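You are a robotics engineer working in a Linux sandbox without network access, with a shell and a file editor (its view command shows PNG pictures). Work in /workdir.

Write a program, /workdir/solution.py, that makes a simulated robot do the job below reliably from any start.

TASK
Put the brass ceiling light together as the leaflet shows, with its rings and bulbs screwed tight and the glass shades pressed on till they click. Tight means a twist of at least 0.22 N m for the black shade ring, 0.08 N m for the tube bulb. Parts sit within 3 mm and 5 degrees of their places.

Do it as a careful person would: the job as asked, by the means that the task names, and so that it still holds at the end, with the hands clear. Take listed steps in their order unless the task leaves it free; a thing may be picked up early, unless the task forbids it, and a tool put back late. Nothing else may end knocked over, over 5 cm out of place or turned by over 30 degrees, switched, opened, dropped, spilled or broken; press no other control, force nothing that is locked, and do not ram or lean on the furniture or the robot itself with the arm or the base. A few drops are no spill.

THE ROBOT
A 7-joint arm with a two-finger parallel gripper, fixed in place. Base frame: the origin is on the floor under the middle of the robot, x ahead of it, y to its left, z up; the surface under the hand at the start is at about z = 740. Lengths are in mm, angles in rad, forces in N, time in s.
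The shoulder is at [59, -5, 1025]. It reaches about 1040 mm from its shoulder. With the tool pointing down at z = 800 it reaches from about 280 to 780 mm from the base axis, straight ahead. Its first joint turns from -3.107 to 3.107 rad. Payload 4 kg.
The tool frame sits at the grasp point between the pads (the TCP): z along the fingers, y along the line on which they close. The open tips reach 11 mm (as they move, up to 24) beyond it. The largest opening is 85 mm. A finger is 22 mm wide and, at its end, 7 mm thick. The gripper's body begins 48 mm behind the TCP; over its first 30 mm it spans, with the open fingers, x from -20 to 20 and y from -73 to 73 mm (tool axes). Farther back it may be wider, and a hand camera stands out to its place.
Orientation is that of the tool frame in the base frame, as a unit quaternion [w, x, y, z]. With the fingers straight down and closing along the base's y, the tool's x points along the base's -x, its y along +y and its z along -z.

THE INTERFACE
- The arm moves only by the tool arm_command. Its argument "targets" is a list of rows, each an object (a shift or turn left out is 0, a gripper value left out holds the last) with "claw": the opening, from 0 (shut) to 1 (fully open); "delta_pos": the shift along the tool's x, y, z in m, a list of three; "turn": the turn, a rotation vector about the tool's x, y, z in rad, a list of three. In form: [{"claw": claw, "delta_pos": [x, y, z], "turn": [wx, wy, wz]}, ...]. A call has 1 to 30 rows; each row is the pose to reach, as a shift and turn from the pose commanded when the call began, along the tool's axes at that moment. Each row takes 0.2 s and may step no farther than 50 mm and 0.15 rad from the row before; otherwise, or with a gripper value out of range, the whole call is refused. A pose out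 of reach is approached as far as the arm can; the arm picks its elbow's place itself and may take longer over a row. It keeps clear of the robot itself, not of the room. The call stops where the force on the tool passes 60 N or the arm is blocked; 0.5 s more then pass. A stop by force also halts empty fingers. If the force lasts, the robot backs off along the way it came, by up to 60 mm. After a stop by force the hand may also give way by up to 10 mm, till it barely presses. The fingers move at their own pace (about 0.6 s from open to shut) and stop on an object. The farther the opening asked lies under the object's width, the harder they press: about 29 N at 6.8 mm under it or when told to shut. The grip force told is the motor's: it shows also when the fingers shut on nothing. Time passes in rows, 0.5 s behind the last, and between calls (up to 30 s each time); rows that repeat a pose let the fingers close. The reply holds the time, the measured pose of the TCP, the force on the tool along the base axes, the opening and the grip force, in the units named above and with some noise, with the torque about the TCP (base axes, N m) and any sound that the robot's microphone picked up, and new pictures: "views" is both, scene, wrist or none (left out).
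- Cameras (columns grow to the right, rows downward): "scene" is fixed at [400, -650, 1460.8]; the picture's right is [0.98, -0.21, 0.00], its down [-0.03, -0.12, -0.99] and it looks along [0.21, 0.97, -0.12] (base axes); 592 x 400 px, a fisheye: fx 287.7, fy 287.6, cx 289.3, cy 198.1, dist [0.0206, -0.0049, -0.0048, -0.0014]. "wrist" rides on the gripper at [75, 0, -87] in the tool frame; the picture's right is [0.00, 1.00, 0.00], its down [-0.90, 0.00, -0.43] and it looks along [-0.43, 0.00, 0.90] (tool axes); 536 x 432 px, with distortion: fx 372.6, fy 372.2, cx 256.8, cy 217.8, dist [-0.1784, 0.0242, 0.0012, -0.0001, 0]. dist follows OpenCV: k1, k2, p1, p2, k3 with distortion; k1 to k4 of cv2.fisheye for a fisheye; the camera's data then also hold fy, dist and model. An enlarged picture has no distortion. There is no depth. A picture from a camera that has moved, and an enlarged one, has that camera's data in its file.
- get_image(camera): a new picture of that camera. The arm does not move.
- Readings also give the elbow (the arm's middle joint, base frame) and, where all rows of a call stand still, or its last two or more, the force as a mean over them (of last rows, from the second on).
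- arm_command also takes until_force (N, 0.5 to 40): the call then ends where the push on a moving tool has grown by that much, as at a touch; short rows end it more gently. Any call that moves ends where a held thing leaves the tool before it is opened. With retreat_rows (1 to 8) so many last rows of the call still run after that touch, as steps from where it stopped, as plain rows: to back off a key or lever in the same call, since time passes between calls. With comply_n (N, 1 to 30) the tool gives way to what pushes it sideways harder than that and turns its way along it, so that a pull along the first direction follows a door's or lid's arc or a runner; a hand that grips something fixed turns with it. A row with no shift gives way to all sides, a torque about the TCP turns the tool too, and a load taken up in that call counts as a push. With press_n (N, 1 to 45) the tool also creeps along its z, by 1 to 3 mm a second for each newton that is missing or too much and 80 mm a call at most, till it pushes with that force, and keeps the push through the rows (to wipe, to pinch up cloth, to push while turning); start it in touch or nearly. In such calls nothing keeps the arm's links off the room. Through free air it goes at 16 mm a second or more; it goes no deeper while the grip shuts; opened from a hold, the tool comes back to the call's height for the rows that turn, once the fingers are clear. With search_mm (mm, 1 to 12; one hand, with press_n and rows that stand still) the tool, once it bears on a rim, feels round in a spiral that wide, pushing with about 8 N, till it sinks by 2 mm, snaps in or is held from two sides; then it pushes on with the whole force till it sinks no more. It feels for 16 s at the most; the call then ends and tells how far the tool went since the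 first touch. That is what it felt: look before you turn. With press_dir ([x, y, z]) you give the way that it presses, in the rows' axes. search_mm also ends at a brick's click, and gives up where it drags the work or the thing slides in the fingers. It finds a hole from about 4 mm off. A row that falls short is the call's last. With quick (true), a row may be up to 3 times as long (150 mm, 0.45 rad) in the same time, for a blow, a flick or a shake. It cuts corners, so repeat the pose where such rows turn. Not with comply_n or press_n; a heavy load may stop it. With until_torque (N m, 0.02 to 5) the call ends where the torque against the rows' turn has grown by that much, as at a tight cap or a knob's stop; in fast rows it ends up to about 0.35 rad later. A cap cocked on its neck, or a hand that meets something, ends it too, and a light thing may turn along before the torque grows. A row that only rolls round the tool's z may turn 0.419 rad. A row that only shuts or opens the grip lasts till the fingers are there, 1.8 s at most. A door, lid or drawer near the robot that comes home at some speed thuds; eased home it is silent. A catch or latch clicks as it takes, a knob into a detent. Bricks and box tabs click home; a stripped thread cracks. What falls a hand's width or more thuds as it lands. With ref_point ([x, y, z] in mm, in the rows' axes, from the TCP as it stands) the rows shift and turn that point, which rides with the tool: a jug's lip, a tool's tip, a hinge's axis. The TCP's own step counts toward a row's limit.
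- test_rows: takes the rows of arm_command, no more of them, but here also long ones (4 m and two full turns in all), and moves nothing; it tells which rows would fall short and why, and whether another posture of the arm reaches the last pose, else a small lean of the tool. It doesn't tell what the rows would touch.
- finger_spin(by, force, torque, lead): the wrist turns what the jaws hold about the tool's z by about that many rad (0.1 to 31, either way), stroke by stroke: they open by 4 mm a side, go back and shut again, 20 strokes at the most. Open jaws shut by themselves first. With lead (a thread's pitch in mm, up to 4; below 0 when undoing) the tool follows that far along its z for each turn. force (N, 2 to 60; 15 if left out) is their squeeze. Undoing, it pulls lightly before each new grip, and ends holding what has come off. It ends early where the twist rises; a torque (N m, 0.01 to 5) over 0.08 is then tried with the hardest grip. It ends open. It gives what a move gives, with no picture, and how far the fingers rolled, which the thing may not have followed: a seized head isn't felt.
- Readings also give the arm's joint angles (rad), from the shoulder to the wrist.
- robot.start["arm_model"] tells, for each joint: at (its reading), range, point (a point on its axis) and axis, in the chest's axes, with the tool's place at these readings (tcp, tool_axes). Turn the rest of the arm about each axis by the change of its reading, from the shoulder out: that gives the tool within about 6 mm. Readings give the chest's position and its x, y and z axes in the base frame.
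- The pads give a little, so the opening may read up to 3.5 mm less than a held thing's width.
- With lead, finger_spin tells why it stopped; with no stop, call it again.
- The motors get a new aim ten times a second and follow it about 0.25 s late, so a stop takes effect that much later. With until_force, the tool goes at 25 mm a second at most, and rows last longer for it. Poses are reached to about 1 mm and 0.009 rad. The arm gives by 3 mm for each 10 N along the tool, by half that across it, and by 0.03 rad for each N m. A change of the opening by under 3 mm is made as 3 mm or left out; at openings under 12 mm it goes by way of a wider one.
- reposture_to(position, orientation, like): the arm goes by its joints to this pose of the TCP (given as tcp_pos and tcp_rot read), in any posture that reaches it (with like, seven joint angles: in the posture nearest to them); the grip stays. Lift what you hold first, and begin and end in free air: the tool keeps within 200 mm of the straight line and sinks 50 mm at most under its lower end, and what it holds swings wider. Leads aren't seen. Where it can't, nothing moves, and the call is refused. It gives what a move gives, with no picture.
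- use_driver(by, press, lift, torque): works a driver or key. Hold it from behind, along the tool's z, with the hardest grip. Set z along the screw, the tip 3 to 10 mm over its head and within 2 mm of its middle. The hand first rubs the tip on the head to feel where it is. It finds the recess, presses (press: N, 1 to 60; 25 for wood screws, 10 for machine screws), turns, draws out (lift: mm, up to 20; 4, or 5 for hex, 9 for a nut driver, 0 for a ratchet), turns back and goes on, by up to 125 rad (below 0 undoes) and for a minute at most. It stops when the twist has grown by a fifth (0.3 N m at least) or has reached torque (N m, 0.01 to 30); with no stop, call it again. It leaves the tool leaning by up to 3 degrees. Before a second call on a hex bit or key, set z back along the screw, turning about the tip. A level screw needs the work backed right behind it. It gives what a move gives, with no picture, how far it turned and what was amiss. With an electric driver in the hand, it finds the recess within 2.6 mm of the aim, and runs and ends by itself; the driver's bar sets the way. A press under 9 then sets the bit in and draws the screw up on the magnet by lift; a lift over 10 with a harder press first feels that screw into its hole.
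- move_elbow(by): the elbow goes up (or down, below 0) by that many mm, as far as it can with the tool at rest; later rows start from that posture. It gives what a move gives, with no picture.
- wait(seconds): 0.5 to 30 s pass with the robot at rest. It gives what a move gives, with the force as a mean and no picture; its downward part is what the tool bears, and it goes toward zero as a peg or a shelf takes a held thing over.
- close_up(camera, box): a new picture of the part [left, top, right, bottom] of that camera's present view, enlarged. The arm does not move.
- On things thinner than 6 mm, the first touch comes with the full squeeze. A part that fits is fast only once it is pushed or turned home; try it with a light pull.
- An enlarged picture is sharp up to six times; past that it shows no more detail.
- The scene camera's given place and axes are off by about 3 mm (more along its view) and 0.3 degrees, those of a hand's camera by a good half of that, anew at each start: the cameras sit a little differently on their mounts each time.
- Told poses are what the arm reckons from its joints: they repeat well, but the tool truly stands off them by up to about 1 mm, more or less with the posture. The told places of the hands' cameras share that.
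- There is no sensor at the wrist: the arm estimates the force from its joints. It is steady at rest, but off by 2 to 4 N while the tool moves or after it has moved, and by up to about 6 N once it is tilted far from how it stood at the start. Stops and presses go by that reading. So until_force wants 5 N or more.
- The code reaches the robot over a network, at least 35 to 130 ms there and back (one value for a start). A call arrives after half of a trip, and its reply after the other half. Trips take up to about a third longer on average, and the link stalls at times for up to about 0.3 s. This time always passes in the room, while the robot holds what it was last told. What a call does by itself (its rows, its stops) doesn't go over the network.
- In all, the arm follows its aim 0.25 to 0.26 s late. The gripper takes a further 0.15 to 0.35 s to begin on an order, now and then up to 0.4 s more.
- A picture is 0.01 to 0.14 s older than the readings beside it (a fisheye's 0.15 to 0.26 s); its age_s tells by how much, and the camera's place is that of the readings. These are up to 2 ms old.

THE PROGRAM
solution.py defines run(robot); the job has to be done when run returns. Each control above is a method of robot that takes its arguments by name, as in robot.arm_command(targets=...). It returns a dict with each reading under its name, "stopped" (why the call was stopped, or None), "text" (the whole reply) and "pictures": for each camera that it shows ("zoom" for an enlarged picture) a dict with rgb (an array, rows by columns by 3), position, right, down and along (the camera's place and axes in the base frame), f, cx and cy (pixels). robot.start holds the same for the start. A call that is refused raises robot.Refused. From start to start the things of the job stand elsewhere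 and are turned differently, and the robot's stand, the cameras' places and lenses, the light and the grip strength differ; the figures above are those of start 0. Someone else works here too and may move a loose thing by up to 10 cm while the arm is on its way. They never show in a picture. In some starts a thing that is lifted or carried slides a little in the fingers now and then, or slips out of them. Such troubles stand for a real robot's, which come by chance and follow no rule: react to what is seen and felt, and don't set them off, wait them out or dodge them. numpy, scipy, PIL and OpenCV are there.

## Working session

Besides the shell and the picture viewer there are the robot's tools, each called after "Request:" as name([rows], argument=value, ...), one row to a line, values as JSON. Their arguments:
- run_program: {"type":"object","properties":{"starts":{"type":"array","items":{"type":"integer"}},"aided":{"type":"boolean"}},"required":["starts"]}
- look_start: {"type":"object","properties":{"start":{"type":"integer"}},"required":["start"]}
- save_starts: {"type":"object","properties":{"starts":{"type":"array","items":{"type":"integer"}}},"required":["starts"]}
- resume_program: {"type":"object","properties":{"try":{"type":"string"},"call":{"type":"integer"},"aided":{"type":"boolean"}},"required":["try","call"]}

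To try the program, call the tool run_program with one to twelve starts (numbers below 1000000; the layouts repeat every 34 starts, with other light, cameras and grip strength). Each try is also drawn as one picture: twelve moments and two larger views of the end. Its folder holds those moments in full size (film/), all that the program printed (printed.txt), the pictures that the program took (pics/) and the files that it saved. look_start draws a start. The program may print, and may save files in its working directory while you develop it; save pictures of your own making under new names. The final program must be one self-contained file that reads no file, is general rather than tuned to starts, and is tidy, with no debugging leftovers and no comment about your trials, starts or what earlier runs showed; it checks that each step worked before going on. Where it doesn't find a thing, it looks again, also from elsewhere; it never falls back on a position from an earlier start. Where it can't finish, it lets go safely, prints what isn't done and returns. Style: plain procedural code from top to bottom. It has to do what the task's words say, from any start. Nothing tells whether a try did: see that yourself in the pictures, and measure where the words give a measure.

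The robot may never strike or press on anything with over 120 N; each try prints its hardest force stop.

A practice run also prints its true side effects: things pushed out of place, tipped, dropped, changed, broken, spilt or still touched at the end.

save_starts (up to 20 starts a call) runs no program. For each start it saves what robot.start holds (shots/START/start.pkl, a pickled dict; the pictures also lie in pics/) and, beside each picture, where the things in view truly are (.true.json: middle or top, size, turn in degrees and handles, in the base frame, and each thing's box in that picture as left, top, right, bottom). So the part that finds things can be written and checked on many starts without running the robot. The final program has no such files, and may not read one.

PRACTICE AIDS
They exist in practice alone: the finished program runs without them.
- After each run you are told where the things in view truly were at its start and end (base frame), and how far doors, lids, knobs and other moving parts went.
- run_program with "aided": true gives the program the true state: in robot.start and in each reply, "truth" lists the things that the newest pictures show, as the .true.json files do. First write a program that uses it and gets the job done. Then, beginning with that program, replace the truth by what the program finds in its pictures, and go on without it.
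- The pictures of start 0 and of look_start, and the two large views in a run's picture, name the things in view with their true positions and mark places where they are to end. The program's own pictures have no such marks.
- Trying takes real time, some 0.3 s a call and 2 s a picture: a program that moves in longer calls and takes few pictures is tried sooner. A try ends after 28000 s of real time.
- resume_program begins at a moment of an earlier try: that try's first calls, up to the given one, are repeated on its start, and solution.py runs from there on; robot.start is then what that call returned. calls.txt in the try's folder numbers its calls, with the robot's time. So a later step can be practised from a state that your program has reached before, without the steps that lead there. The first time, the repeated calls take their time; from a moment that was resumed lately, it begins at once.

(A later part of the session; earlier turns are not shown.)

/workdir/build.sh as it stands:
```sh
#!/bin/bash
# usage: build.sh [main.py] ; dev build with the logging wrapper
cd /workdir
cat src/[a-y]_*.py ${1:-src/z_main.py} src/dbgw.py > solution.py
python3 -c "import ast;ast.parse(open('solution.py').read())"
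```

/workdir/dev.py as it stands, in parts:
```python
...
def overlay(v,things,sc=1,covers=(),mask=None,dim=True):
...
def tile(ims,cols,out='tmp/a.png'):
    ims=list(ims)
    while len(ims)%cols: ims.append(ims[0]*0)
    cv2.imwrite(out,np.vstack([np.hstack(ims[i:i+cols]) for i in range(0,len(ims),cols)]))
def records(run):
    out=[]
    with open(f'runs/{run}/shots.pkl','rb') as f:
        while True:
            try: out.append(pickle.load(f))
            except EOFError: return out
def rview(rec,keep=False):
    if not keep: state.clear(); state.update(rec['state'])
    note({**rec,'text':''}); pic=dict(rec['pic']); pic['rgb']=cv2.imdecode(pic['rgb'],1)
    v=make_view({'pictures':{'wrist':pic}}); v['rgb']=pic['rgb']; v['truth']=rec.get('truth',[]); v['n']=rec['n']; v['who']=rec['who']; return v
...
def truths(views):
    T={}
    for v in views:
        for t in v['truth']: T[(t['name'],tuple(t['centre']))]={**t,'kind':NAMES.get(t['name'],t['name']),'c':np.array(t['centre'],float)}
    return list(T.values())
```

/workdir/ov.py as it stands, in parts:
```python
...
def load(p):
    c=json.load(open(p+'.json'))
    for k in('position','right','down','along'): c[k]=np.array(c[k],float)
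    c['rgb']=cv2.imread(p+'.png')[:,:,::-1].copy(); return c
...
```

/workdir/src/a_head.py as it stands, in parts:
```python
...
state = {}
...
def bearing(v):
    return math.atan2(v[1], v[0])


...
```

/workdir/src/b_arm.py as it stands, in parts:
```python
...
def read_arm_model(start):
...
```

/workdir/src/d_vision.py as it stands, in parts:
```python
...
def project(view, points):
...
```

```bash
cd /workdir; cat src/f_plan.py src/z_main.py src/dbgw.py src/dbg_truth.py
```

```text
# ---------------------------------------------------------------- planning grasps and placings

def in_tool(thing, p, rot):
    """A thing as it sits in the hand at this pose, midway between the pads."""
    return {"kind": thing["kind"], "c": rot.T @ (thing["c"] - p) * (1, 0, 1), "a": rot.T @ thing["a"]}


def held_now():
    held = state["held"]
    return {**held, "c": state["p"] + state["rot"] @ held["c"], "a": state["rot"] @ held["a"]}


def top_grasps(thing):
    """Grasps of an upright part, as (part with its axis as it will be mounted, p, rot, cost)."""
    kind = thing["kind"]
    for yaw, degrees in itertools.product(np.arange(24) * math.pi / 12, range(-40, 41, 8)):
        pitch = math.radians(degrees * (1.5 if kind == "shade" else 1))
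        level = rot_z(outward(thing["c"]) + yaw) @ DOWN_TOOL
        rot = level @ rot_y(pitch)
        if kind == "shade":
            p = thing["c"] + (60 - min(40, 18 / math.cos(pitch))) * UP
        else:
            side = math.copysign(1, pitch)
            corner = thing["c"] - (LENGTH[kind] / 2 - 1.5) * UP
            corner = corner - side * (11 - 14 * abs(math.sin(pitch))) * level[:, 0]
            p = corner - rot @ (-11 * side, 0, tip_reach(2 * RADIUS[kind]))
        yield thing, p, rot, abs(degrees) / 10


def side_grasps(thing, opening):
    """Grasps across a lying tube; the slope is the angle between the fingers and its axis."""
    kind = thing["kind"]
    width = 2 * RADIUS[kind]
    ends, slopes = ((1, -1), range(50, 91, 10)) if kind == "shade" else ((1,), range(40, 131, 10))
    for end, slope, roll, flip in itertools.product(ends, slopes, range(-24, 25, 4), (1, -1)):
        axis = end * thing["a"]
        below = spin(axis, math.radians(roll)) @ -UP
        z = below * math.sin(math.radians(slope)) - axis * math.cos(math.radians(slope))
        y = flip * np.cross(axis, below)
        rot = np.stack([np.cross(y, z), y, z], 1)
        room = [(RADIUS[kind] - 1.5 - 11 * abs(rot[2, 0]) - (w / 2 + 7) * abs(rot[2, 1])) / -rot[2, 2]
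                + tip_reach(width) - tip_reach(w) for w in (width, opening)]
        overlap = min(*room, 16.0)
        if overlap > 2.5:
            station = 11.0 if kind == "bulb" else max(6.0, 126 - 2 * slope)
            p = thing["c"] + station * axis - z * (tip_reach(width) - overlap)
            yield {**thing, "a": axis}, p, rot, abs(slope - 70) / 40 + abs(roll) / 12 + 4 / overlap


def holding_level(down):
    """Tool axes, for a full circle of headings, that point this way in the hand straight down."""
    return rot_z(np.arange(36) * math.pi / 18) @ turn_onto(DOWN_TOOL @ down, -UP) @ DOWN_TOOL


def plan_placing(held, solids):
    """The best free socket for a part that is held like this; None if there is none.

    The middle socket is preferred, as its neighbours would later be in the way.
    """
    kind, rots, plans = held["kind"], holding_level(-held["a"]), []
    for index in free_sockets(kind):
        over, rest = [on_socket(index, kind, height[kind])["c"] - rots @ held["c"] for height in (PASS, REST)]
        path = [over, (over + rest) / 2, rest - 4 * UP, rest - 60 * rots[..., 2]]
        best = choose(path, rots, hand_balls(GRIP_WIDTH[kind] + 18), solids)
        if best:
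            plans.append({"index": index, "p": over[best[0]], "rot": rots[best[0]], "q": best[1],
                          "price": best[2] - (index == 1)})
    return min(plans, key=lambda plan: plan["price"], default=None)


def plan_grasp(thing, detour):
    """The best free grasp of a part, or None. It is "direct" if the part can be put on from it."""
    width, solids, plans, placings = 2 * RADIUS[thing["kind"]], obstacles(thing), [], {}
    for spare, shift, extra in ((20, 0, 0), (12, 0, 0.6), (12, 4.5, 2), (12, -4.5, 2), (5, 0, 3),
                                (12, 7.5, 5), (12, -7.5, 5)):
        if plans and min(plan["price"] for plan in plans) < extra + 3:
            break
        parts, places, rots, costs = zip(*(side_grasps(thing, width + spare) if lying(thing)
                                           else top_grasps(thing)))
        onward = []
        for part, p, rot in zip(parts, places, rots):
            held = in_tool(part, p, rot)
            key = tuple(np.round(held["a"], 2))
            if key not in placings:
                placings[key] = detour and plan_placing(held, solids)
            onward.append(min(placings[key]["price"], detour) if placings[key] else detour)
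        rots = np.array(rots)
        places = places + shift * rots[..., 1]
        path = [places - back * rots[..., 2] for back in (APPROACH, 60, 40, 25, 12, 0)]
        costs = extra + np.add(costs, onward) - 0.15 * (rots * state["rot"]).sum((1, 2))
        best = choose([*path, places + LIFT * UP], rots, hand_balls(width + spare), solids, costs)
        if best:
            k = best[0]
            plans.append({"thing": thing, "part": parts[k], "p": places[k], "rot": rots[k], "q": best[1],
                          "opening": width + spare, "price": best[2], "direct": onward[k] < detour})
    return min(plans, key=lambda plan: plan["price"], default=None)


def free_spots():
    """Points on the bare table top, the roomiest first, with the room around each."""
    grid = ground_grid(state["bar"]["c"], 420, 0, 10)
    maps, _ = plan_view(state["overview"], grid, ["wood"])
    wood = cv2.morphologyEx((maps["wood"] > 0.5).astype(np.uint8), cv2.MORPH_CLOSE, np.ones((8, 8)))
    room = np.minimum(10 * ndimage.distance_transform_edt(np.pad(wood, 1))[1:-1, 1:-1],
                      distance(grid + 8 * UP, obstacles()))
    radius = np.linalg.norm((grid - state["arm"]["shoulder"])[..., :2], axis=-1)
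    worth = np.minimum(room, 90) - np.maximum(np.abs(radius - 500) - 120, 0) / 2
    order = np.argsort(-worth[::2, ::2], axis=None)[:25]
    return grid[::2, ::2].reshape(-1, 3)[order], worth[::2, ::2].reshape(-1)[order]


# ---------------------------------------------------------------- the job

def mount_three(robot, kind):
    """Mount all three parts of a kind. Returns what went wrong, or None."""
    setbacks = 0
    for _ in range(24):
        if not free_sockets(kind):
            return None
        if state["stale"]:
            setbacks += 1
            if setbacks > 7 or not survey(robot, wide=setbacks % 3 == 0):
                break
        if not state["held"]:
            take_part(robot, kind)
        if state["held"] and state["held"]["kind"] == kind:
            index = put_on(robot)
            if index is None:
                state["stale"] = True
            elif not fasten(robot, index, kind):
                return f"a {kind} is on its socket but not fast"
        if state["held"] and setbacks % 2:
            lay_down(robot)
    return f"no further {kind} could be found, taken or put on" if free_sockets(kind) else None


def assemble(robot):
    """Do the leaflet's steps in their order. Returns what went wrong, or None."""
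    move(robot, state["p"] + max(state["table"] + 360 - state["p"][2], 0) * UP)
    if not survey(robot):
        return "the light bar was not found"
    calibrate(robot)
    for kind in ORDER:
        trouble = mount_three(robot, kind)
        if trouble:
            return trouble
    return None


def run(robot):
    state.clear()
    state.update(table=740.0, camera=np.zeros(6), wood=None, bar=None, furniture={}, overview=[],
                 loose=[], stacks=[{}, {}, {}], held=None, stale=False, clicked=False)
    note(robot.start)
    read_arm_model(robot.start)
    try:
        trouble = assemble(robot)
    except robot.Refused as refusal:
        trouble = f"the robot refused a move ({refusal})"
    if state["held"]:
        lay_down(robot)
    if trouble:
        missing = [f"{len(free_sockets(kind))} x {kind}" for kind in ORDER if free_sockets(kind)]
        print(f"Not done: {trouble}. Still to mount: {', '.join(missing) or 'nothing'}.")
    else:
        print("The ceiling light is put together.")


# ======== dev wrapper
import pickle as _pk, time as _time
_log = open('log.txt', 'w')
def LOG(*a):
    print(*a, file=_log, flush=True)
np.set_printoptions(precision=2, suppress=True, linewidth=200)
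_SKIP = ('t','tcp_pos','tcp_rot','contact_force','moment','grip_width','grasp_force','joint angles','elbow','chest position','chest axes',"joints allow a turn about the tool's z of", 'stopped')
class _Robot:
    def __init__(self, robot):
        self.r = robot; self.start = robot.start; self.Refused = robot.Refused; self.n = 0; self.shots = []
    def __getattr__(self, name):
        import sys
        def call(**kw):
            who = '/'.join(f.f_code.co_name for f in [sys._getframe(k) for k in range(1, 5)][::-1] if f.f_code.co_name not in ('<genexpr>', 'follow', 'reposture', 'run', '_run'))
            try:
                r = getattr(self.r, name)(**kw)
            except self.r.Refused as e:
                self.n += 1
                LOG(f'{self.n:4d} {who} REFUSED {name} {str(e)[:150]}'); raise
            self.n += 1
            if 't' not in r or 'tcp_pos' not in r:
                LOG(f'{self.n:4d} {who} {name} {r["text"][:200]!r}'); return r
            ex = [l[:160] for l in r['text'].split('\n') if l.split(':')[0] not in _SKIP and not l.startswith(('picture', 'wrist', 'truth'))]
            opts = {k: v for k, v in kw.items() if k not in ('targets', 'position', 'orientation', 'like', 'press_dir')}
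            LOG(f"{self.n:4d} {who} t={r['t']:.0f} p={r['tcp_pos']} F={r['contact_force']} w={r['grip_width']} {opts or ''} {'STOP ' + r['stopped'][:90] if r['stopped'] else ''} {ex or ''}")
            if 'wrist' in r.get('pictures', {}):
                pic = dict(r['pictures']['wrist']); pic['rgb'] = cv2.imencode('.png', pic['rgb'])[1]
                rec = {k: v for k, v in r.items() if k not in ('pictures', 'text')}
                rec.update(pic=pic, n=self.n, who=who, state={k: (v if k != 'overview' else len(v)) for k, v in state.items()})
                with open('shots.pkl', 'ab') as f: _pk.dump(rec, f)
            return r
        return call
_run = run
def run(robot):
    t0 = _time.process_time()
    _run(_Robot(robot))
    LOG('cpu', _time.process_time() - t0)


# ======== dev override: in-hand pose from the truth
_NAMES = {'brass shade gallery': 'gallery', 'black shade ring': 'ring', 'tube bulb': 'bulb', 'green glass shade': 'shade'}
def measure_held(robot):
    r = note(robot.arm_command(targets=[{}], views="wrist"))
    h = state["held"]
    T = [t for t in r.get('truth', []) if h and _NAMES.get(t['name']) == h['kind']]
    if T:
        t = min(T, key=lambda t: np.linalg.norm(np.array(t['centre']) - state['p']))
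        c = state['rot'].T @ (np.array(t['centre']) - state['p'])
        tilt = math.degrees(math.acos(np.clip(held_now()['a'][2], -1, 1)))
        big = np.linalg.norm(c - h['c']) > 3.5
        LOG('SLIDE' if big else 'held', h['kind'], c - h['c'], 'tilt', t['tilt'], round(tilt))
        if big and np.linalg.norm(c - h['c']) < 50:
            h['c'] = c * (1, 0, 1)
```

```bash
cd /workdir; cat src/g_handle.py
```

```text
# ---------------------------------------------------------------- handling the parts

def withdraw(robot, back=60.0):
    move(robot, state["p"] - back * state["rot"][:, 2])


def let_go(robot):
    kind, state["held"] = state["held"]["kind"], None
    set_jaws(robot, GRIP_WIDTH[kind] + 18)
    withdraw(robot)


def go_before(robot, plan):
    """Go to where a grasp's approach begins, with the fingers opened for it."""
    set_jaws(robot, plan["opening"])
    return go(robot, plan["p"] - APPROACH * plan["rot"][:, 2], plan["rot"], plan["q"])


def pick(robot, plan, detour):
    """Take a part off the table after a near look at it. Returns the plan it used, or None."""
    thing = plan["thing"]
    if not go_before(robot, plan):
        return None
    view = look(robot)
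    if not remeasure(view, thing):
        return None
    fit_rack(view, 4)
    for other in state["loose"]:
        if 0 < np.linalg.norm(other["c"] - thing["c"]) < 130:
            remeasure(view, other)
    plan = plan_grasp(thing, detour)
    if not plan or not go_before(robot, plan):
        return None
    before = state["p"]
    if move(robot, plan["p"], plan["rot"], step=5, until_force=8)["stopped"]:
        if np.linalg.norm(state["p"] - plan["p"]) > 4:
            move(robot, before)
            return None
        move(robot, state["p"] + 1.5 * UP)
    set_jaws(robot, 0)
    if abs(state["width"] - GRIP_WIDTH[thing["kind"]]) > 3.5:
        set_jaws(robot, plan["opening"])
        move(robot, before)
        return None
    state["held"] = in_tool(plan["part"], state["p"], state["rot"])
    state["loose"] = [other for other in state["loose"] if other is not thing]
    look(robot)
    move(robot, state["p"] + LIFT * UP, step=16)
    look(robot)
    return plan if state["held"] else None


def measure_held(robot):
    """Look at the part in the fingers, and correct its place there if it has shifted."""
    view = look(robot)
    if not state["held"]:
        return
    believed, rot = held_now(), state["rot"]
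    freedoms = [(rot[:, 0], None, 12), (rot[:, 2], None, 12), (rot[:, 1], believed["c"], 0.25)]
    [seen], strength = fit_edges(view, [believed], freedoms)
    ends = [thing["c"] - thing["a"] * LENGTH[thing["kind"]] / 2 for thing in (believed, seen)]
    LOG('held fit', round(float(strength), 2), in_tool(seen, state["p"], rot), state["held"])
    if strength > 0.4 and np.linalg.norm(ends[1] - ends[0]) > 3:
        state["held"] = in_tool(seen, state["p"], rot)


def lay_down(robot):
    """Put the held part on a bare spot, turned so that it is easy to take up again."""
    measure_held(robot)
    held = state["held"]
    if not held:
        return
    upright = held["kind"] in ("gallery", "ring") or (held["kind"] == "shade" and held["a"][2] < -0.9)
    down = -held["a"] if upright else np.cross(held["a"], (0, 1, 0)) * np.sign(held["a"][0])
    height = LENGTH[held["kind"]] / 2 if upright else RADIUS[held["kind"]]
    spots, worth = free_spots()
    rots = np.tile(holding_level(down), (len(spots), 1, 1))
    centres = np.repeat(spots, 36, 0) + height * UP
    places = centres - rots @ held["c"]
    balls = np.vstack([hand_balls(GRIP_WIDTH[held["kind"]] + 18), part_balls(held)])
    cost = 2 * (rots @ held["a"] * unit(centres * (1, 1, 0))).sum(-1) - np.repeat(worth, 36) / 10
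    best = choose([places + LIFT * UP, places + 30 * UP, places], rots, balls, obstacles(), cost)
    if best and go(robot, places[best[0]] + LIFT * UP, rots[best[0]], best[1]) and state["held"]:
        move(robot, places[best[0]] - 6 * UP, step=4, until_force=7)
        if state["held"]:
            axis = UP if upright else heading(bearing(held_now()["a"]))
            state["loose"].append({"kind": held["kind"], "c": centres[best[0]], "a": axis, "score": 3.0})
            let_go(robot)


def take_part(robot, kind):
    """Work towards holding a part of this kind: take it, or clear the way for it."""
    parts = sorted([thing for thing in state["loose"] if thing["kind"] == kind],
                   key=lambda thing: -thing["score"])[:len(free_sockets(kind))]
    detour = DETOUR
    plans = list(filter(None, [plan_grasp(thing, detour) for thing in parts]))
    if parts and not plans:
        detour = 0.0
        near = [thing for thing in state["loose"] if thing["kind"] != kind
                and distance(part_balls(thing)[:, :3], list(map(part_solid, parts))).min() < 55]
        plans = list(filter(None, [plan_grasp(thing, detour) for thing in near]))
    plan = plans and pick(robot, min(plans, key=lambda plan: plan["price"]), detour)
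    if not plan:
        state["stale"] = True
    elif not plan["direct"]:
        lay_down(robot)


def put_on(robot):
    """Lower the held part onto a free socket and let go. Returns the socket's index, or None."""
    kind = state["held"]["kind"]
    plan = plan_placing(state["held"], obstacles())
    if not plan or not go(robot, plan["p"], plan["rot"], plan["q"]) or not state["held"]:
        return None
    measure_held(robot)
    if not state["held"]:
        return None
    index, held = plan["index"], state["held"]
    rot = turn_onto(plan["rot"] @ held["a"], UP) @ plan["rot"]
    rest = on_socket(index, kind, REST[kind])["c"] - rot @ held["c"]
    over = rest + (PASS[kind] - REST[kind]) * UP
    across = rot[:, 1]
    along = np.cross(across, UP)
    move(robot, over, rot)
    state["clicked"], hanging = False, state["force"][2]
    for a, b in PROBES:
        offset = a * along + b * across
        move(robot, np.r_[(rest + offset)[:2], state["p"][2]], rot)
        touched = move(robot, rest + offset - 7 * UP, rot, step=3, until_force=7)["stopped"]
        if not state["held"] or not touched:
            break
        underside = REST[kind] + state["p"][2] - rest[2]
        LOG('underside', kind, round(underside, 1), (a, b))
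        entered = underside < ENTERED[kind]
        if not entered:
            move(robot, state["p"] + 4 * UP, rot)
        if entered or state["force"][2] < hanging - 5.5:
            state["stacks"][index][kind] = REST[kind]
            look(robot)
            let_go(robot)
            return index
    move(robot, np.r_[state["p"][:2], over[2]], rot)
    return None


def reach_around(robot, index, kind, height, turn):
    """Bring the open fingers down around a part on its socket, till the TCP is at this height.

    Returns the way back as a place and a turn, or None if they didn't get there.
    """
    target = socket(index)["c"] + (height - SOCKET_TOP) * UP
    turns = np.arange(12) * math.pi / 6
    level = rot_z(outward(target) + turns) @ DOWN_TOOL
    high, low = leaned(level, target, [0, 5, 7, 9]), leaned(level, target, [0, 0, 1.5, 3])
    tops = target - 65 * high[..., 2]
    opening = min(2 * RADIUS[kind] + 24, FULL_OPEN)
    cost = np.add.outer([0, 0.5, 1.5, 3], np.abs(np.sin(turns - turn))).ravel()
    best = choose([tops, 0 * tops + target], [high, low], hand_balls(opening), obstacles(), cost)
    if not best:
        return None
    top, tilt = tops[best[0]], high[best[0]] @ low[best[0]].T
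    set_jaws(robot, opening)
    if not go(robot, top, high[best[0]], best[1]):
        return None
    move(robot, target, low[best[0]], step=5, until_force=8)
    if state["p"][2] > target[2] + 5:
        move(robot, top, high[best[0]])
        return None
    return top, tilt


def screw(robot, index, kind, attempt):
    """Turn a ring or a bulb till it is tight. True if the twist rose to what was asked."""
    underside = state["stacks"][index][kind]
    height = underside + (tip_reach(GRIP_WIDTH[kind]) + 1.5 if kind == "ring" else 60)
    way_back = reach_around(robot, index, kind, height, attempt * math.pi / 2)
    if not way_back:
        return False
    for _ in range(4):
        stopped = note(robot.finger_spin(by=31, **THREAD[kind]))["stopped"]
        if stopped or state["width"] < GRIP_WIDTH[kind] - 5:
            break
    set_jaws(robot, 2 * RADIUS[kind] + 24)
    move(robot, way_back[0], way_back[1] @ state["rot"], step=15)
    state["stacks"][index][kind] = SEAT[kind]
    return "torque asked for" in (stopped or "")


def press(robot, index, kind, attempt):
    """Grip a part from above and push it home: a shade till it clicks. True if that was done."""
    underside = state["stacks"][index][kind]
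    height = underside + (LENGTH[kind] - 22 if kind == "shade" else tip_reach(GRIP_WIDTH[kind]) + 1.5)
    way_back = reach_around(robot, index, kind, height, attempt * math.pi / 2)
    if not way_back:
        return False
    set_jaws(robot, 0)
    gripped = abs(state["width"] - GRIP_WIDTH[kind]) < 3.5
    for force in (15, 25, 35, 45, 45) if kind == "shade" else (10, 10):
        if gripped and not (kind == "shade" and state["clicked"]):
            note(robot.arm_command(targets=[{}] * 8, press_n=force))
    move(robot, state["p"] + UP, step=1)
    set_jaws(robot, FULL_OPEN)
    move(robot, way_back[0], way_back[1] @ state["rot"], step=15)
    state["stacks"][index][kind] = SEAT[kind]
    return gripped and (state["clicked"] or kind != "shade")


def measure_seat(robot, index, kind):
    """How high a part's underside is on its socket, from a slanting look; None if it isn't there."""
    believed = state["stacks"][index].pop(kind)
    for slant in (0.6, 0.4, 0.75):
        state["stacks"][index][kind] = believed
        view = inspect(robot, on_socket(index, kind, believed)["c"], 230 + LENGTH[kind], slant=slant)
        del state["stacks"][index][kind]
        if view and (fit_bar(view, 4) or spot_bar(view, state["bar"]["c"])):
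            part = on_socket(index, kind, believed + 4)
            [seen], strength = fit_edges(view, [part], [(UP, None, 16)], stack(index))
            LOG('seat', kind, round(believed + 4 + seen["c"][2] - part["c"][2], 1), round(float(strength), 2), round(float(colour_match(view, seen)), 2))
            if strength > 0.36:
                state["stacks"][index][kind] = believed + 4 + seen["c"][2] - part["c"][2]
                return state["stacks"][index][kind]
    return None


def fasten(robot, index, kind):
    """Drive a part that was put on home, and check it. False if it stays on but loose."""
    fast = kind == "gallery" or (kind == "shade" and state["clicked"])
    for attempt in range(4):
        if attempt or not fast:
            fast = (screw if kind in THREAD else press)(robot, index, kind, attempt)
        underside = measure_seat(robot, index, kind)
        if underside is None:
            state["stale"] = True
            return True
        if fast and abs(underside - SEAT[kind]) < 3:
            state["stacks"][index][kind] = SEAT[kind]
            return True
    return False
```

```bash
cd /workdir; ./build.sh; cat lg.sh; cat dev.py; ls runs | tail -30; ls tmp
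```

```text
#!/bin/bash
# usage: lg.sh run from to [all]
f=runs/$1/log.txt
awk -v a=${2:-0} -v b=${3:-99999} '{n=$1+0; if(n>0) cur=n; if(cur>=a && cur<=b) print}' $f | { if [ -n "$4" ]; then cat; else grep -v -E "survey/|find_bar|inspect/go|calibrate/|go_before/set_jaws|put_on/move t=.*w=[0-9.]+ *$|screw|^ *[0-9]+ (go/)?travel t=.*w=[0-9.]+ *$|^ *[0-9]+  t=.*w=[0-9.]+ *$"; fi; } | sed -E "s/(assemble|mount_three|take_part|fasten)\///g; s/\{'views': 'wrist'\}//; s/\{'until_force': ([0-9]+)\}/uf\1/; s/array//g; s/'kind': //g; s/\['mean force[^]]*\]'\]//; s/STOP stopped in row ([0-9]+): the force on the tool changed.*/TOUCH r\1/; s/ +/ /g" | cut -c1-${W:-190}
import json,pickle,sys,glob,re,time
sys.path.insert(0,'tmp')
src=''.join(open(f).read() for f in sorted(glob.glob('src/[a-z]_*.py')))
LOG=lambda *a:None
exec(compile(src,'all_src','exec'))
np.set_printoptions(precision=2,suppress=True,linewidth=160)
def init(start):
    state['held']=None; note(start); read_arm_model(start); state.update(table=740.,camera=np.zeros(6),wood=None)
def shot(s):
    d=pickle.load(open(f'shots/{s}/start.pkl','rb')); init(d); v=make_view(d); v['rgb']=d['pictures']['wrist']['rgb']; return v
MR=np.array([[0,-.9029,-.4299],[1,0,0],[0,-.4299,.9029]])
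def pic(path,width=85):
    c=json.load(open(path+'.json'))
    for k in('position','right','down','along'): c[k]=np.array(c[k],float)
    c['rgb']=cv2.imread(path+'.png')[:,:,::-1].copy()
    A=np.stack([c['right'],c['down'],c['along']],1); state['rot']=Rotation.from_matrix(A@MR.T).as_matrix(); state['p']=c['position']-state['rot']@[75.8,0,-87]; state['width']=width
    v=make_view({'pictures':{'wrist':c}}); v['rgb']=c['rgb']; return v
def overlay(v,things,sc=1,covers=(),mask=None,dim=True):
    im=v['rgb'][:,:,::-1].copy()
    if dim: im[(v['open'] if mask is None else mask)<.5,2]+=40
    im=cv2.resize(im,None,fx=sc,fy=sc,interpolation=cv2.INTER_CUBIC)
    for t in things:
        P,_=visible_edges(v,t if isinstance(t,list) else [t],covers,mask)
        if len(P):
            for u,w in (project(v,P)+.5)*sc-.5: cv2.circle(im,(round(u),round(w)),0 if sc<2 else 1,(255,0,255),-1)
    return im
def tile(ims,cols,out='tmp/a.png'):
    ims=list(ims)
    while len(ims)%cols: ims.append(ims[0]*0)
    cv2.imwrite(out,np.vstack([np.hstack(ims[i:i+cols]) for i in range(0,len(ims),cols)]))
def records(run):
    out=[]
    with open(f'runs/{run}/shots.pkl','rb') as f:
        while True:
            try: out.append(pickle.load(f))
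            except EOFError: return out
def rview(rec,keep=False):
    if not keep: state.clear(); state.update(rec['state'])
    note({**rec,'text':''}); pic=dict(rec['pic']); pic['rgb']=cv2.imdecode(pic['rgb'],1)
    v=make_view({'pictures':{'wrist':pic}}); v['rgb']=pic['rgb']; v['truth']=rec.get('truth',[]); v['n']=rec['n']; v['who']=rec['who']; return v
NAMES={'brass shade gallery':'gallery','black shade ring':'ring','tube bulb':'bulb','green glass shade':'shade','brass light bar':'bar','bulb rack':'rack','ceiling light leaflet':'leaflet'}
def truths(views):
    T={}
    for v in views:
        for t in v['truth']: T[(t['name'],tuple(t['centre']))]={**t,'kind':NAMES.get(t['name'],t['name']),'c':np.array(t['centre'],float)}
    return list(T.values())
014_start2
015_start2
018_start0
018_start1
018_start31
018_start4
019_start15
019_start19
019_start30
019_start31
019_start33
019_start4
020_start0
020_start19
020_start2
020_start30
021_start0
021_start10
021_start15
021_start2
021_start31
021_start33
021_start4
021_start5
021_start6
021_start7
021_start8
021_start9
022_start0
023_start0
a.png
h1.py
h2.py
h3.py
h4.py
h5.py
lay.png
lay.py
log.txt
m19
m_scene.png
m_wrist.png
main1.py
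main_e1.py
main_t.py
mock.py
mock0.py
mont.py
s0.py
shrink.py
state15.pkl
state19.pkl
state30.pkl
state31.pkl
state33.pkl
state4.pkl
t1.py
t2.py
t3.py
t4.py
t5.py
t6.py
t7.py
t8.py
```

```bash
cd /workdir; cat > tmp/p1.py <<'E'
exec(open('dev.py').read())
for run in ['021_start7','021_start9','021_start31']:
    R=records(run)
    read_arm_model(pickle.load(open('shots/'+run.split('start')[1]+'/start.pkl','rb')))
    r=R[-1]; v=rview(r)
    print(run,r['n'],r['who'],state['stacks'],state['bar'])
    for t in state['loose']: print('  ',t['kind'],t['c'],t['a'],round(t['score'],2))
    for k,f in state['furniture'].items(): print('  ',k,f['c'],round(math.degrees(bearing(f['axes'][:,0]))))
    for t in truths([rview(x) for x in R[-14:]]): print('   T',t['kind'],t['c'],t.get('turn'),t.get('tilt'),t.get('size'))
E
python3 tmp/p1.py; for s in 7 9 31; do cat runs/021_start$s/printed.txt | tail -3; done
```

```text
021_start7 485 mount_three/survey/inspect/look [{'gallery': 40.0, 'ring': 55.0}, {'gallery': 40.0, 'ring': 55.0, 'bulb': 58.5}, {'gallery': 40.0, 'ring': 55.0, 'bulb': 58.5}] {'c': array([501.63, 252.13, 741.32]), 'yaw': 2.3561944901923444}
   bulb [360.69 375.93 753.82] [-0.93 -0.37  0.  ] 3.31
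   shade [531.93 -13.74 770.32] [-0.99  0.14  0.  ] 3.3
   shade [760.96  97.97 770.32] [0.7  0.72 0.  ] 3.29
   rack [348.52 442.71 741.32] 45
   leaflet [720.93 455.47 828.08] 42
   T bar [503. 251. 779.] None 0 [330.0, 80.0, 78.0]
   T gallery [503. 252. 787.] None 0 [58.0, 58.0, 15.0]
   T gallery [421. 332. 787.] None 0 [58.0, 58.0, 15.0]
   T gallery [584. 170. 787.] None 0 [58.0, 58.0, 15.0]
   T ring [422. 332. 801.] None 0 [42.0, 42.0, 13.0]
   T bulb [422. 332. 841.] None 0 [25.0, 25.0, 85.0]
   T shade [ -1092.   2450. -59999.] None 89 [58.0, 58.0, 120.0]
   T ring [585. 170. 801.] None 0 [42.0, 42.0, 13.0]
   T bulb [503. 251. 841.] None 0 [25.0, 25.0, 85.0]
   T shade [532. -16. 768.] None 90 [58.0, 58.0, 120.0]
   T ring [503. 251. 801.] None 0 [42.0, 42.0, 13.0]
   T bulb [362. 376. 752.] None 90 [25.0, 25.0, 85.0]
   T shade [762.  96. 769.] None 90 [58.0, 58.0, 120.0]
   T blue switch module [238. 799. 758.] None 0 [27.0, 42.0, 37.0]
   T white fuse module [185. 747. 757.] None 0 [27.0, 42.0, 35.0]
   T rack [350. 442. 753.] None 0 [56.0, 180.0, 27.0]
   T brown fuse carrier [ 93. 734. 751.] None 0 [19.0, 29.0, 22.0]
   T cable grommet [133. 694. 747.] None 0 [27.0, 27.0, 15.0]
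   T red fuse carrier [ 54. 774. 751.] None 0 [19.0, 29.0, 22.0]
   T leaflet [711. 441. 873.] None 0 [420.0, 193.0, 265.0]
021_start9 490 mount_three/survey/inspect/look [{'gallery': 40.0, 'ring': 55.0}, {'gallery': 40.0, 'ring': 55.0, 'bulb': 58.5}, {'gallery': 40.0, 'ring': 55.0, 'bulb': 58.5}] {'c': array([641.64, -88.71, 739.95]), 'yaw': 1.4954480002466655}
   bulb [580.28 212.04 752.45] [-0.96  0.26  0.  ] 3.41
   shade [367.56 190.19 768.95] [-0.83  0.56  0.  ] 3.32
   shade [ 561.25 -334.54  768.95] [-0.94  0.33  0.  ] 3.3
   shade [ 427.76 -399.65  768.95] [0.46 0.89 0.  ] 3.29
   bulb [583.45 198.32 779.45] [-1.    0.09  0.  ] 2.74
   rack [561.72 166.82 739.95] 0
   leaflet [870.78 -80.44 826.7 ] 6
   T bar [638. -90. 779.] None 0 [330.0, 80.0, 78.0]
   T gallery [650.  25. 787.] None 0 [58.0, 58.0, 15.0]
   T gallery [ 628. -205.  787.] None 0 [58.0, 58.0, 15.0]
   T gallery [639. -89. 787.] None 0 [58.0, 58.0, 15.0]
   T ring [ 627. -205.  801.] None 0 [42.0, 42.0, 13.0]
   T bulb [579. 211. 752.] None 90 [25.0, 25.0, 85.0]
   T shade [366. 188. 769.] None 90 [58.0, 58.0, 120.0]
   T ring [638. -90. 801.] None 0 [42.0, 42.0, 13.0]
   T bulb [638. -90. 841.] None 0 [25.0, 25.0, 85.0]
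   T shade [ 426. -400.  769.] None 90 [58.0, 58.0, 120.0]
   T ring [649.  24. 801.] None 0 [42.0, 42.0, 13.0]
   T bulb [649.  24. 841.] None 0 [25.0, 25.0, 85.0]
   T shade [ 559. -336.  769.] None 90 [58.0, 58.0, 120.0]
   T white fuse module [659. 497. 757.] None 0 [27.0, 42.0, 35.0]
   T blue switch module [733. 497. 758.] None 0 [27.0, 42.0, 37.0]
   T rack [560. 165. 753.] None 0 [56.0, 180.0, 27.0]
   T brown fuse carrier [585. 553. 751.] None 0 [19.0, 29.0, 22.0]
   T red fuse carrier [585. 609. 751.] None 0 [19.0, 29.0, 22.0]
   T cable grommet [585. 497. 747.] None 0 [27.0, 27.0, 15.0]
   T leaflet [852. -80. 873.] None 0 [420.0, 193.0, 265.0]
021_start31 929 mount_three/survey/inspect/look [{'gallery': 40.0, 'ring': 55.0, 'bulb': 58.5}, {'gallery': 40.0, 'ring': 55.0, 'bulb': 58.5}, {'gallery': 40.0, 'ring': 55.0}] {'c': array([362.77, 570.71, 741.42]), 'yaw': 0.07030273470268668}
   shade [296.37 413.46 770.42] [-0.05  1.    0.  ] 3.33
   shade [515.98 473.86 770.42] [-0.87  0.5   0.  ] 3.28
   shade [  0.56 712.89 770.42] [0.16 0.99 0.  ] 3.25
   bulb [-21.81 622.69 753.92] [-0.41 -0.91  0.  ] 3.14
   rack [ 84.19 511.   741.42] 90
   leaflet [326.56 759.35 828.17] 90
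   T bar [363. 569. 779.] None 0 [330.0, 80.0, 78.0]
   T gallery [477. 577. 787.] None 0 [58.0, 58.0, 15.0]
   T gallery [248. 562. 787.] None 0 [58.0, 58.0, 15.0]
   T gallery [363. 570. 787.] None 0 [58.0, 58.0, 15.0]
   T ring [478. 576. 801.] None 0 [42.0, 42.0, 13.0]
   T bulb [249. 562. 841.] None 0 [25.0, 25.0, 85.0]
   T shade [  2. 713. 769.] None 90 [58.0, 58.0, 120.0]
   T ring [249. 562. 801.] None 0 [42.0, 42.0, 13.0]
   T bulb [-21. 623. 752.] None 90 [25.0, 25.0, 85.0]
   T shade [517. 473. 769.] None 90 [58.0, 58.0, 120.0]
   T ring [363. 569. 801.] None 0 [42.0, 42.0, 13.0]
   T bulb [363. 569. 841.] None 0 [25.0, 25.0, 85.0]
   T shade [297. 413. 769.] None 90 [58.0, 58.0, 120.0]
   T leaflet [323. 745. 873.] None 0 [420.0, 193.0, 265.0]
   T rack [ 85. 510. 753.] None 0 [56.0, 180.0, 27.0]
   T blue switch module [-247.  683.  758.] None 0 [27.0, 42.0, 37.0]
   T white fuse module [-247.  609.  757.] None 0 [27.0, 42.0, 35.0]
Not done: no further bulb could be found, taken or put on. Still to mount: 1 x bulb, 3 x shade.
Not done: no further bulb could be found, taken or put on. Still to mount: 1 x bulb, 3 x shade.
Not done: no further bulb could be found, taken or put on. Still to mount: 1 x bulb, 3 x shade.
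```

```bash
cd /workdir; W=200 ./lg.sh 021_start7 235 330 | head -70; echo; W=200 ./lg.sh 021_start9 230 400 | head -70
```

```text
 237 put_on/move t=816 p=[409.2, 342.9, 866.0] F=[-2.9, -2.0, 0.0] w=25.0 uf7 TOUCH r14
underside bulb 65.9 (0, 0)
 238 put_on/look t=817 p=[409.1, 342.9, 866.0] F=[-0.5, -0.9, -0.7] w=25.0 
 239 put_on/let_go/set_jaws t=818 p=[408.3, 342.7, 866.2] F=[-3.3, -1.6, -0.4] w=43.7 
 240 put_on/let_go/withdraw/move t=819 p=[365.5, 378.8, 886.7] F=[-2.0, 0.3, 0.2] w=43.7 
 252 measure_seat/inspect/look t=932 p=[367.6, 276.4, 1045.2] F=[-1.5, -1.4, 0.8] w=48.8 
seat bulb 59.3 0.62 0.63
 255 pick/look t=940 p=[379.1, 194.4, 849.6] F=[-0.2, -1.0, 0.2] w=78.0 
 258 pick/move t=947 p=[355.1, 254.6, 773.5] F=[-1.4, 0.3, -0.8] w=78.0 uf8 
 259 pick/set_jaws t=948 p=[355.1, 254.6, 773.0] F=[-1.1, 0.7, -0.6] w=57.7 
 260 pick/look t=949 p=[355.1, 254.6, 773.0] F=[-0.9, 0.5, -0.4] w=57.7 
 261 pick/move t=951 p=[355.1, 254.3, 853.7] F=[-0.3, -0.5, -1.5] w=57.7 
 262 pick/look t=952 p=[355.3, 254.2, 853.3] F=[-0.3, -0.3, -1.0] w=57.7 
 263 lay_down/measure_held t=952 p=[355.2, 254.3, 853.8] F=[-0.3, 0.1, -1.3] w=57.7 
held shade [1.03 0.31 1.82] tilt 90 90
 267 lay_down/move t=963 p=[618.9, -42.7, 818.5] F=[-1.9, -3.3, 0.9] w=57.7 uf7 TOUCH r11
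 268 lay_down/let_go/set_jaws t=964 p=[618.8, -41.6, 818.4] F=[-2.8, -1.0, 1.6] w=75.7 
 269 lay_down/let_go/withdraw/move t=965 p=[584.7, -61.7, 863.4] F=[-1.4, -1.0, -0.2] w=75.7 

 233 measure_seat/inspect/look t=811 p=[562.2, -82.8, 1043.9] F=[-1.0, 1.1, 0.1] w=49.2 
seat bulb 53.6 0.59 0.48
 241 measure_seat/inspect/look t=842 p=[532.0, -79.0, 1028.9] F=[0.6, 1.2, -1.1] w=48.8 
seat bulb 60.3 0.6 0.49
 245 pick/look t=850 p=[726.8, 170.1, 865.6] F=[0.1, 0.5, 1.1] w=44.8 
 248 pick/move t=857 p=[720.7, 185.6, 766.1] F=[-0.1, 1.0, 0.7] w=44.8 uf8 
 249 pick/set_jaws t=859 p=[720.9, 185.1, 766.7] F=[0.6, 1.4, 1.3] w=24.8 
 250 pick/look t=860 p=[720.9, 185.1, 766.7] F=[0.6, 1.4, 1.3] w=24.8 
 251 pick/move t=861 p=[721.8, 185.5, 847.2] F=[0.8, 0.6, -0.9] w=24.8 
 252 pick/look t=862 p=[721.8, 185.7, 846.5] F=[0.5, 0.2, -0.9] w=24.8 
 257 put_on/measure_held t=872 p=[645.6, 39.3, 896.2] F=[-0.7, 1.5, -2.6] w=24.8 
held bulb [ 0.47 0.28 -0.33] tilt 0 0
 260 put_on/move t=876 p=[644.1, 38.2, 862.0] F=[-3.6, 0.8, 1.4] w=24.8 uf7 TOUCH r14
underside bulb 65.8 (0, 0)
 261 put_on/look t=877 p=[644.2, 38.2, 862.0] F=[-5.4, 0.0, 1.6] w=24.8 
 262 put_on/let_go/set_jaws t=879 p=[644.1, 38.2, 861.9] F=[-0.8, 2.3, 0.2] w=43.2 
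 263 put_on/let_go/withdraw/move t=880 p=[625.4, 94.7, 871.8] F=[-0.1, 1.5, -1.9] w=43.2 
 275 measure_seat/inspect/look t=988 p=[573.5, 16.8, 1043.9] F=[1.7, 0.1, 0.7] w=48.8 
seat bulb 60.6 0.56 0.51
```

```bash
cd /workdir; W=200 ./lg.sh 021_start31 330 929 | grep -v REFUSED | tail -50; cat > tmp/p2.py <<'E'
exec(open('dev.py').read())
ims=[]
for run in ['021_start7','021_start9','021_start31']:
    R=records(run)
    V=[rview(x) for x in R[-14:]]
    b=[t for t in state['loose'] if t['kind']=='bulb'][0]
    v=min(V,key=lambda v:np.linalg.norm(project(v,b['c'])-(260,160)))
    ims.append(overlay(v,state['loose'],dim=False))
tile(ims,3)
E
python3 tmp/p2.py
```

```text
 333 measure_seat/inspect/look t=953 p=[305.2, 475.8, 1031.2] F=[2.4, 1.6, -1.1] w=49.1 
seat bulb 60.9 0.54 0.57
 336 pick/look t=958 p=[376.9, 399.4, 863.7] F=[-0.6, -0.4, -1.8] w=45.1 
 339 pick/move t=965 p=[384.0, 433.4, 769.7] F=[2.8, 0.0, 0.0] w=45.1 uf8 
 340 pick/set_jaws t=967 p=[383.9, 433.1, 769.8] F=[1.1, 0.5, 0.0] w=24.8 
 341 pick/look t=968 p=[383.9, 433.1, 769.8] F=[1.4, 0.6, -0.1] w=24.8 
 342 pick/move t=970 p=[384.4, 432.6, 849.0] F=[1.2, 0.5, -0.4] w=24.8 
 343 pick/look t=971 p=[384.4, 432.6, 849.2] F=[1.2, 0.5, -0.4] w=24.8 
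 348 put_on/measure_held t=981 p=[231.1, 565.4, 900.1] F=[1.2, 0.3, 0.5] w=24.8 
held bulb [-0.95 -0.44 1.06] tilt 1 0
 351 put_on/move t=986 p=[231.6, 565.6, 865.9] F=[2.2, 0.4, 1.1] w=24.8 uf7 TOUCH r14
underside bulb 65.3 (0, 0)
 352 put_on/look t=987 p=[231.6, 565.5, 865.9] F=[3.4, 2.1, 0.5] w=24.8 
 353 put_on/let_go/set_jaws t=988 p=[231.2, 564.8, 865.7] F=[0.5, 0.5, 0.6] w=43.7 
 354 put_on/let_go/withdraw/move t=989 p=[175.8, 574.2, 886.1] F=[1.9, 1.1, 1.3] w=43.7 
 366 measure_seat/inspect/look t=1098 p=[227.7, 487.5, 1045.4] F=[1.1, -1.1, -1.3] w=49.1 
seat bulb 58.9 0.59 0.57
cpu 262.815058854
```

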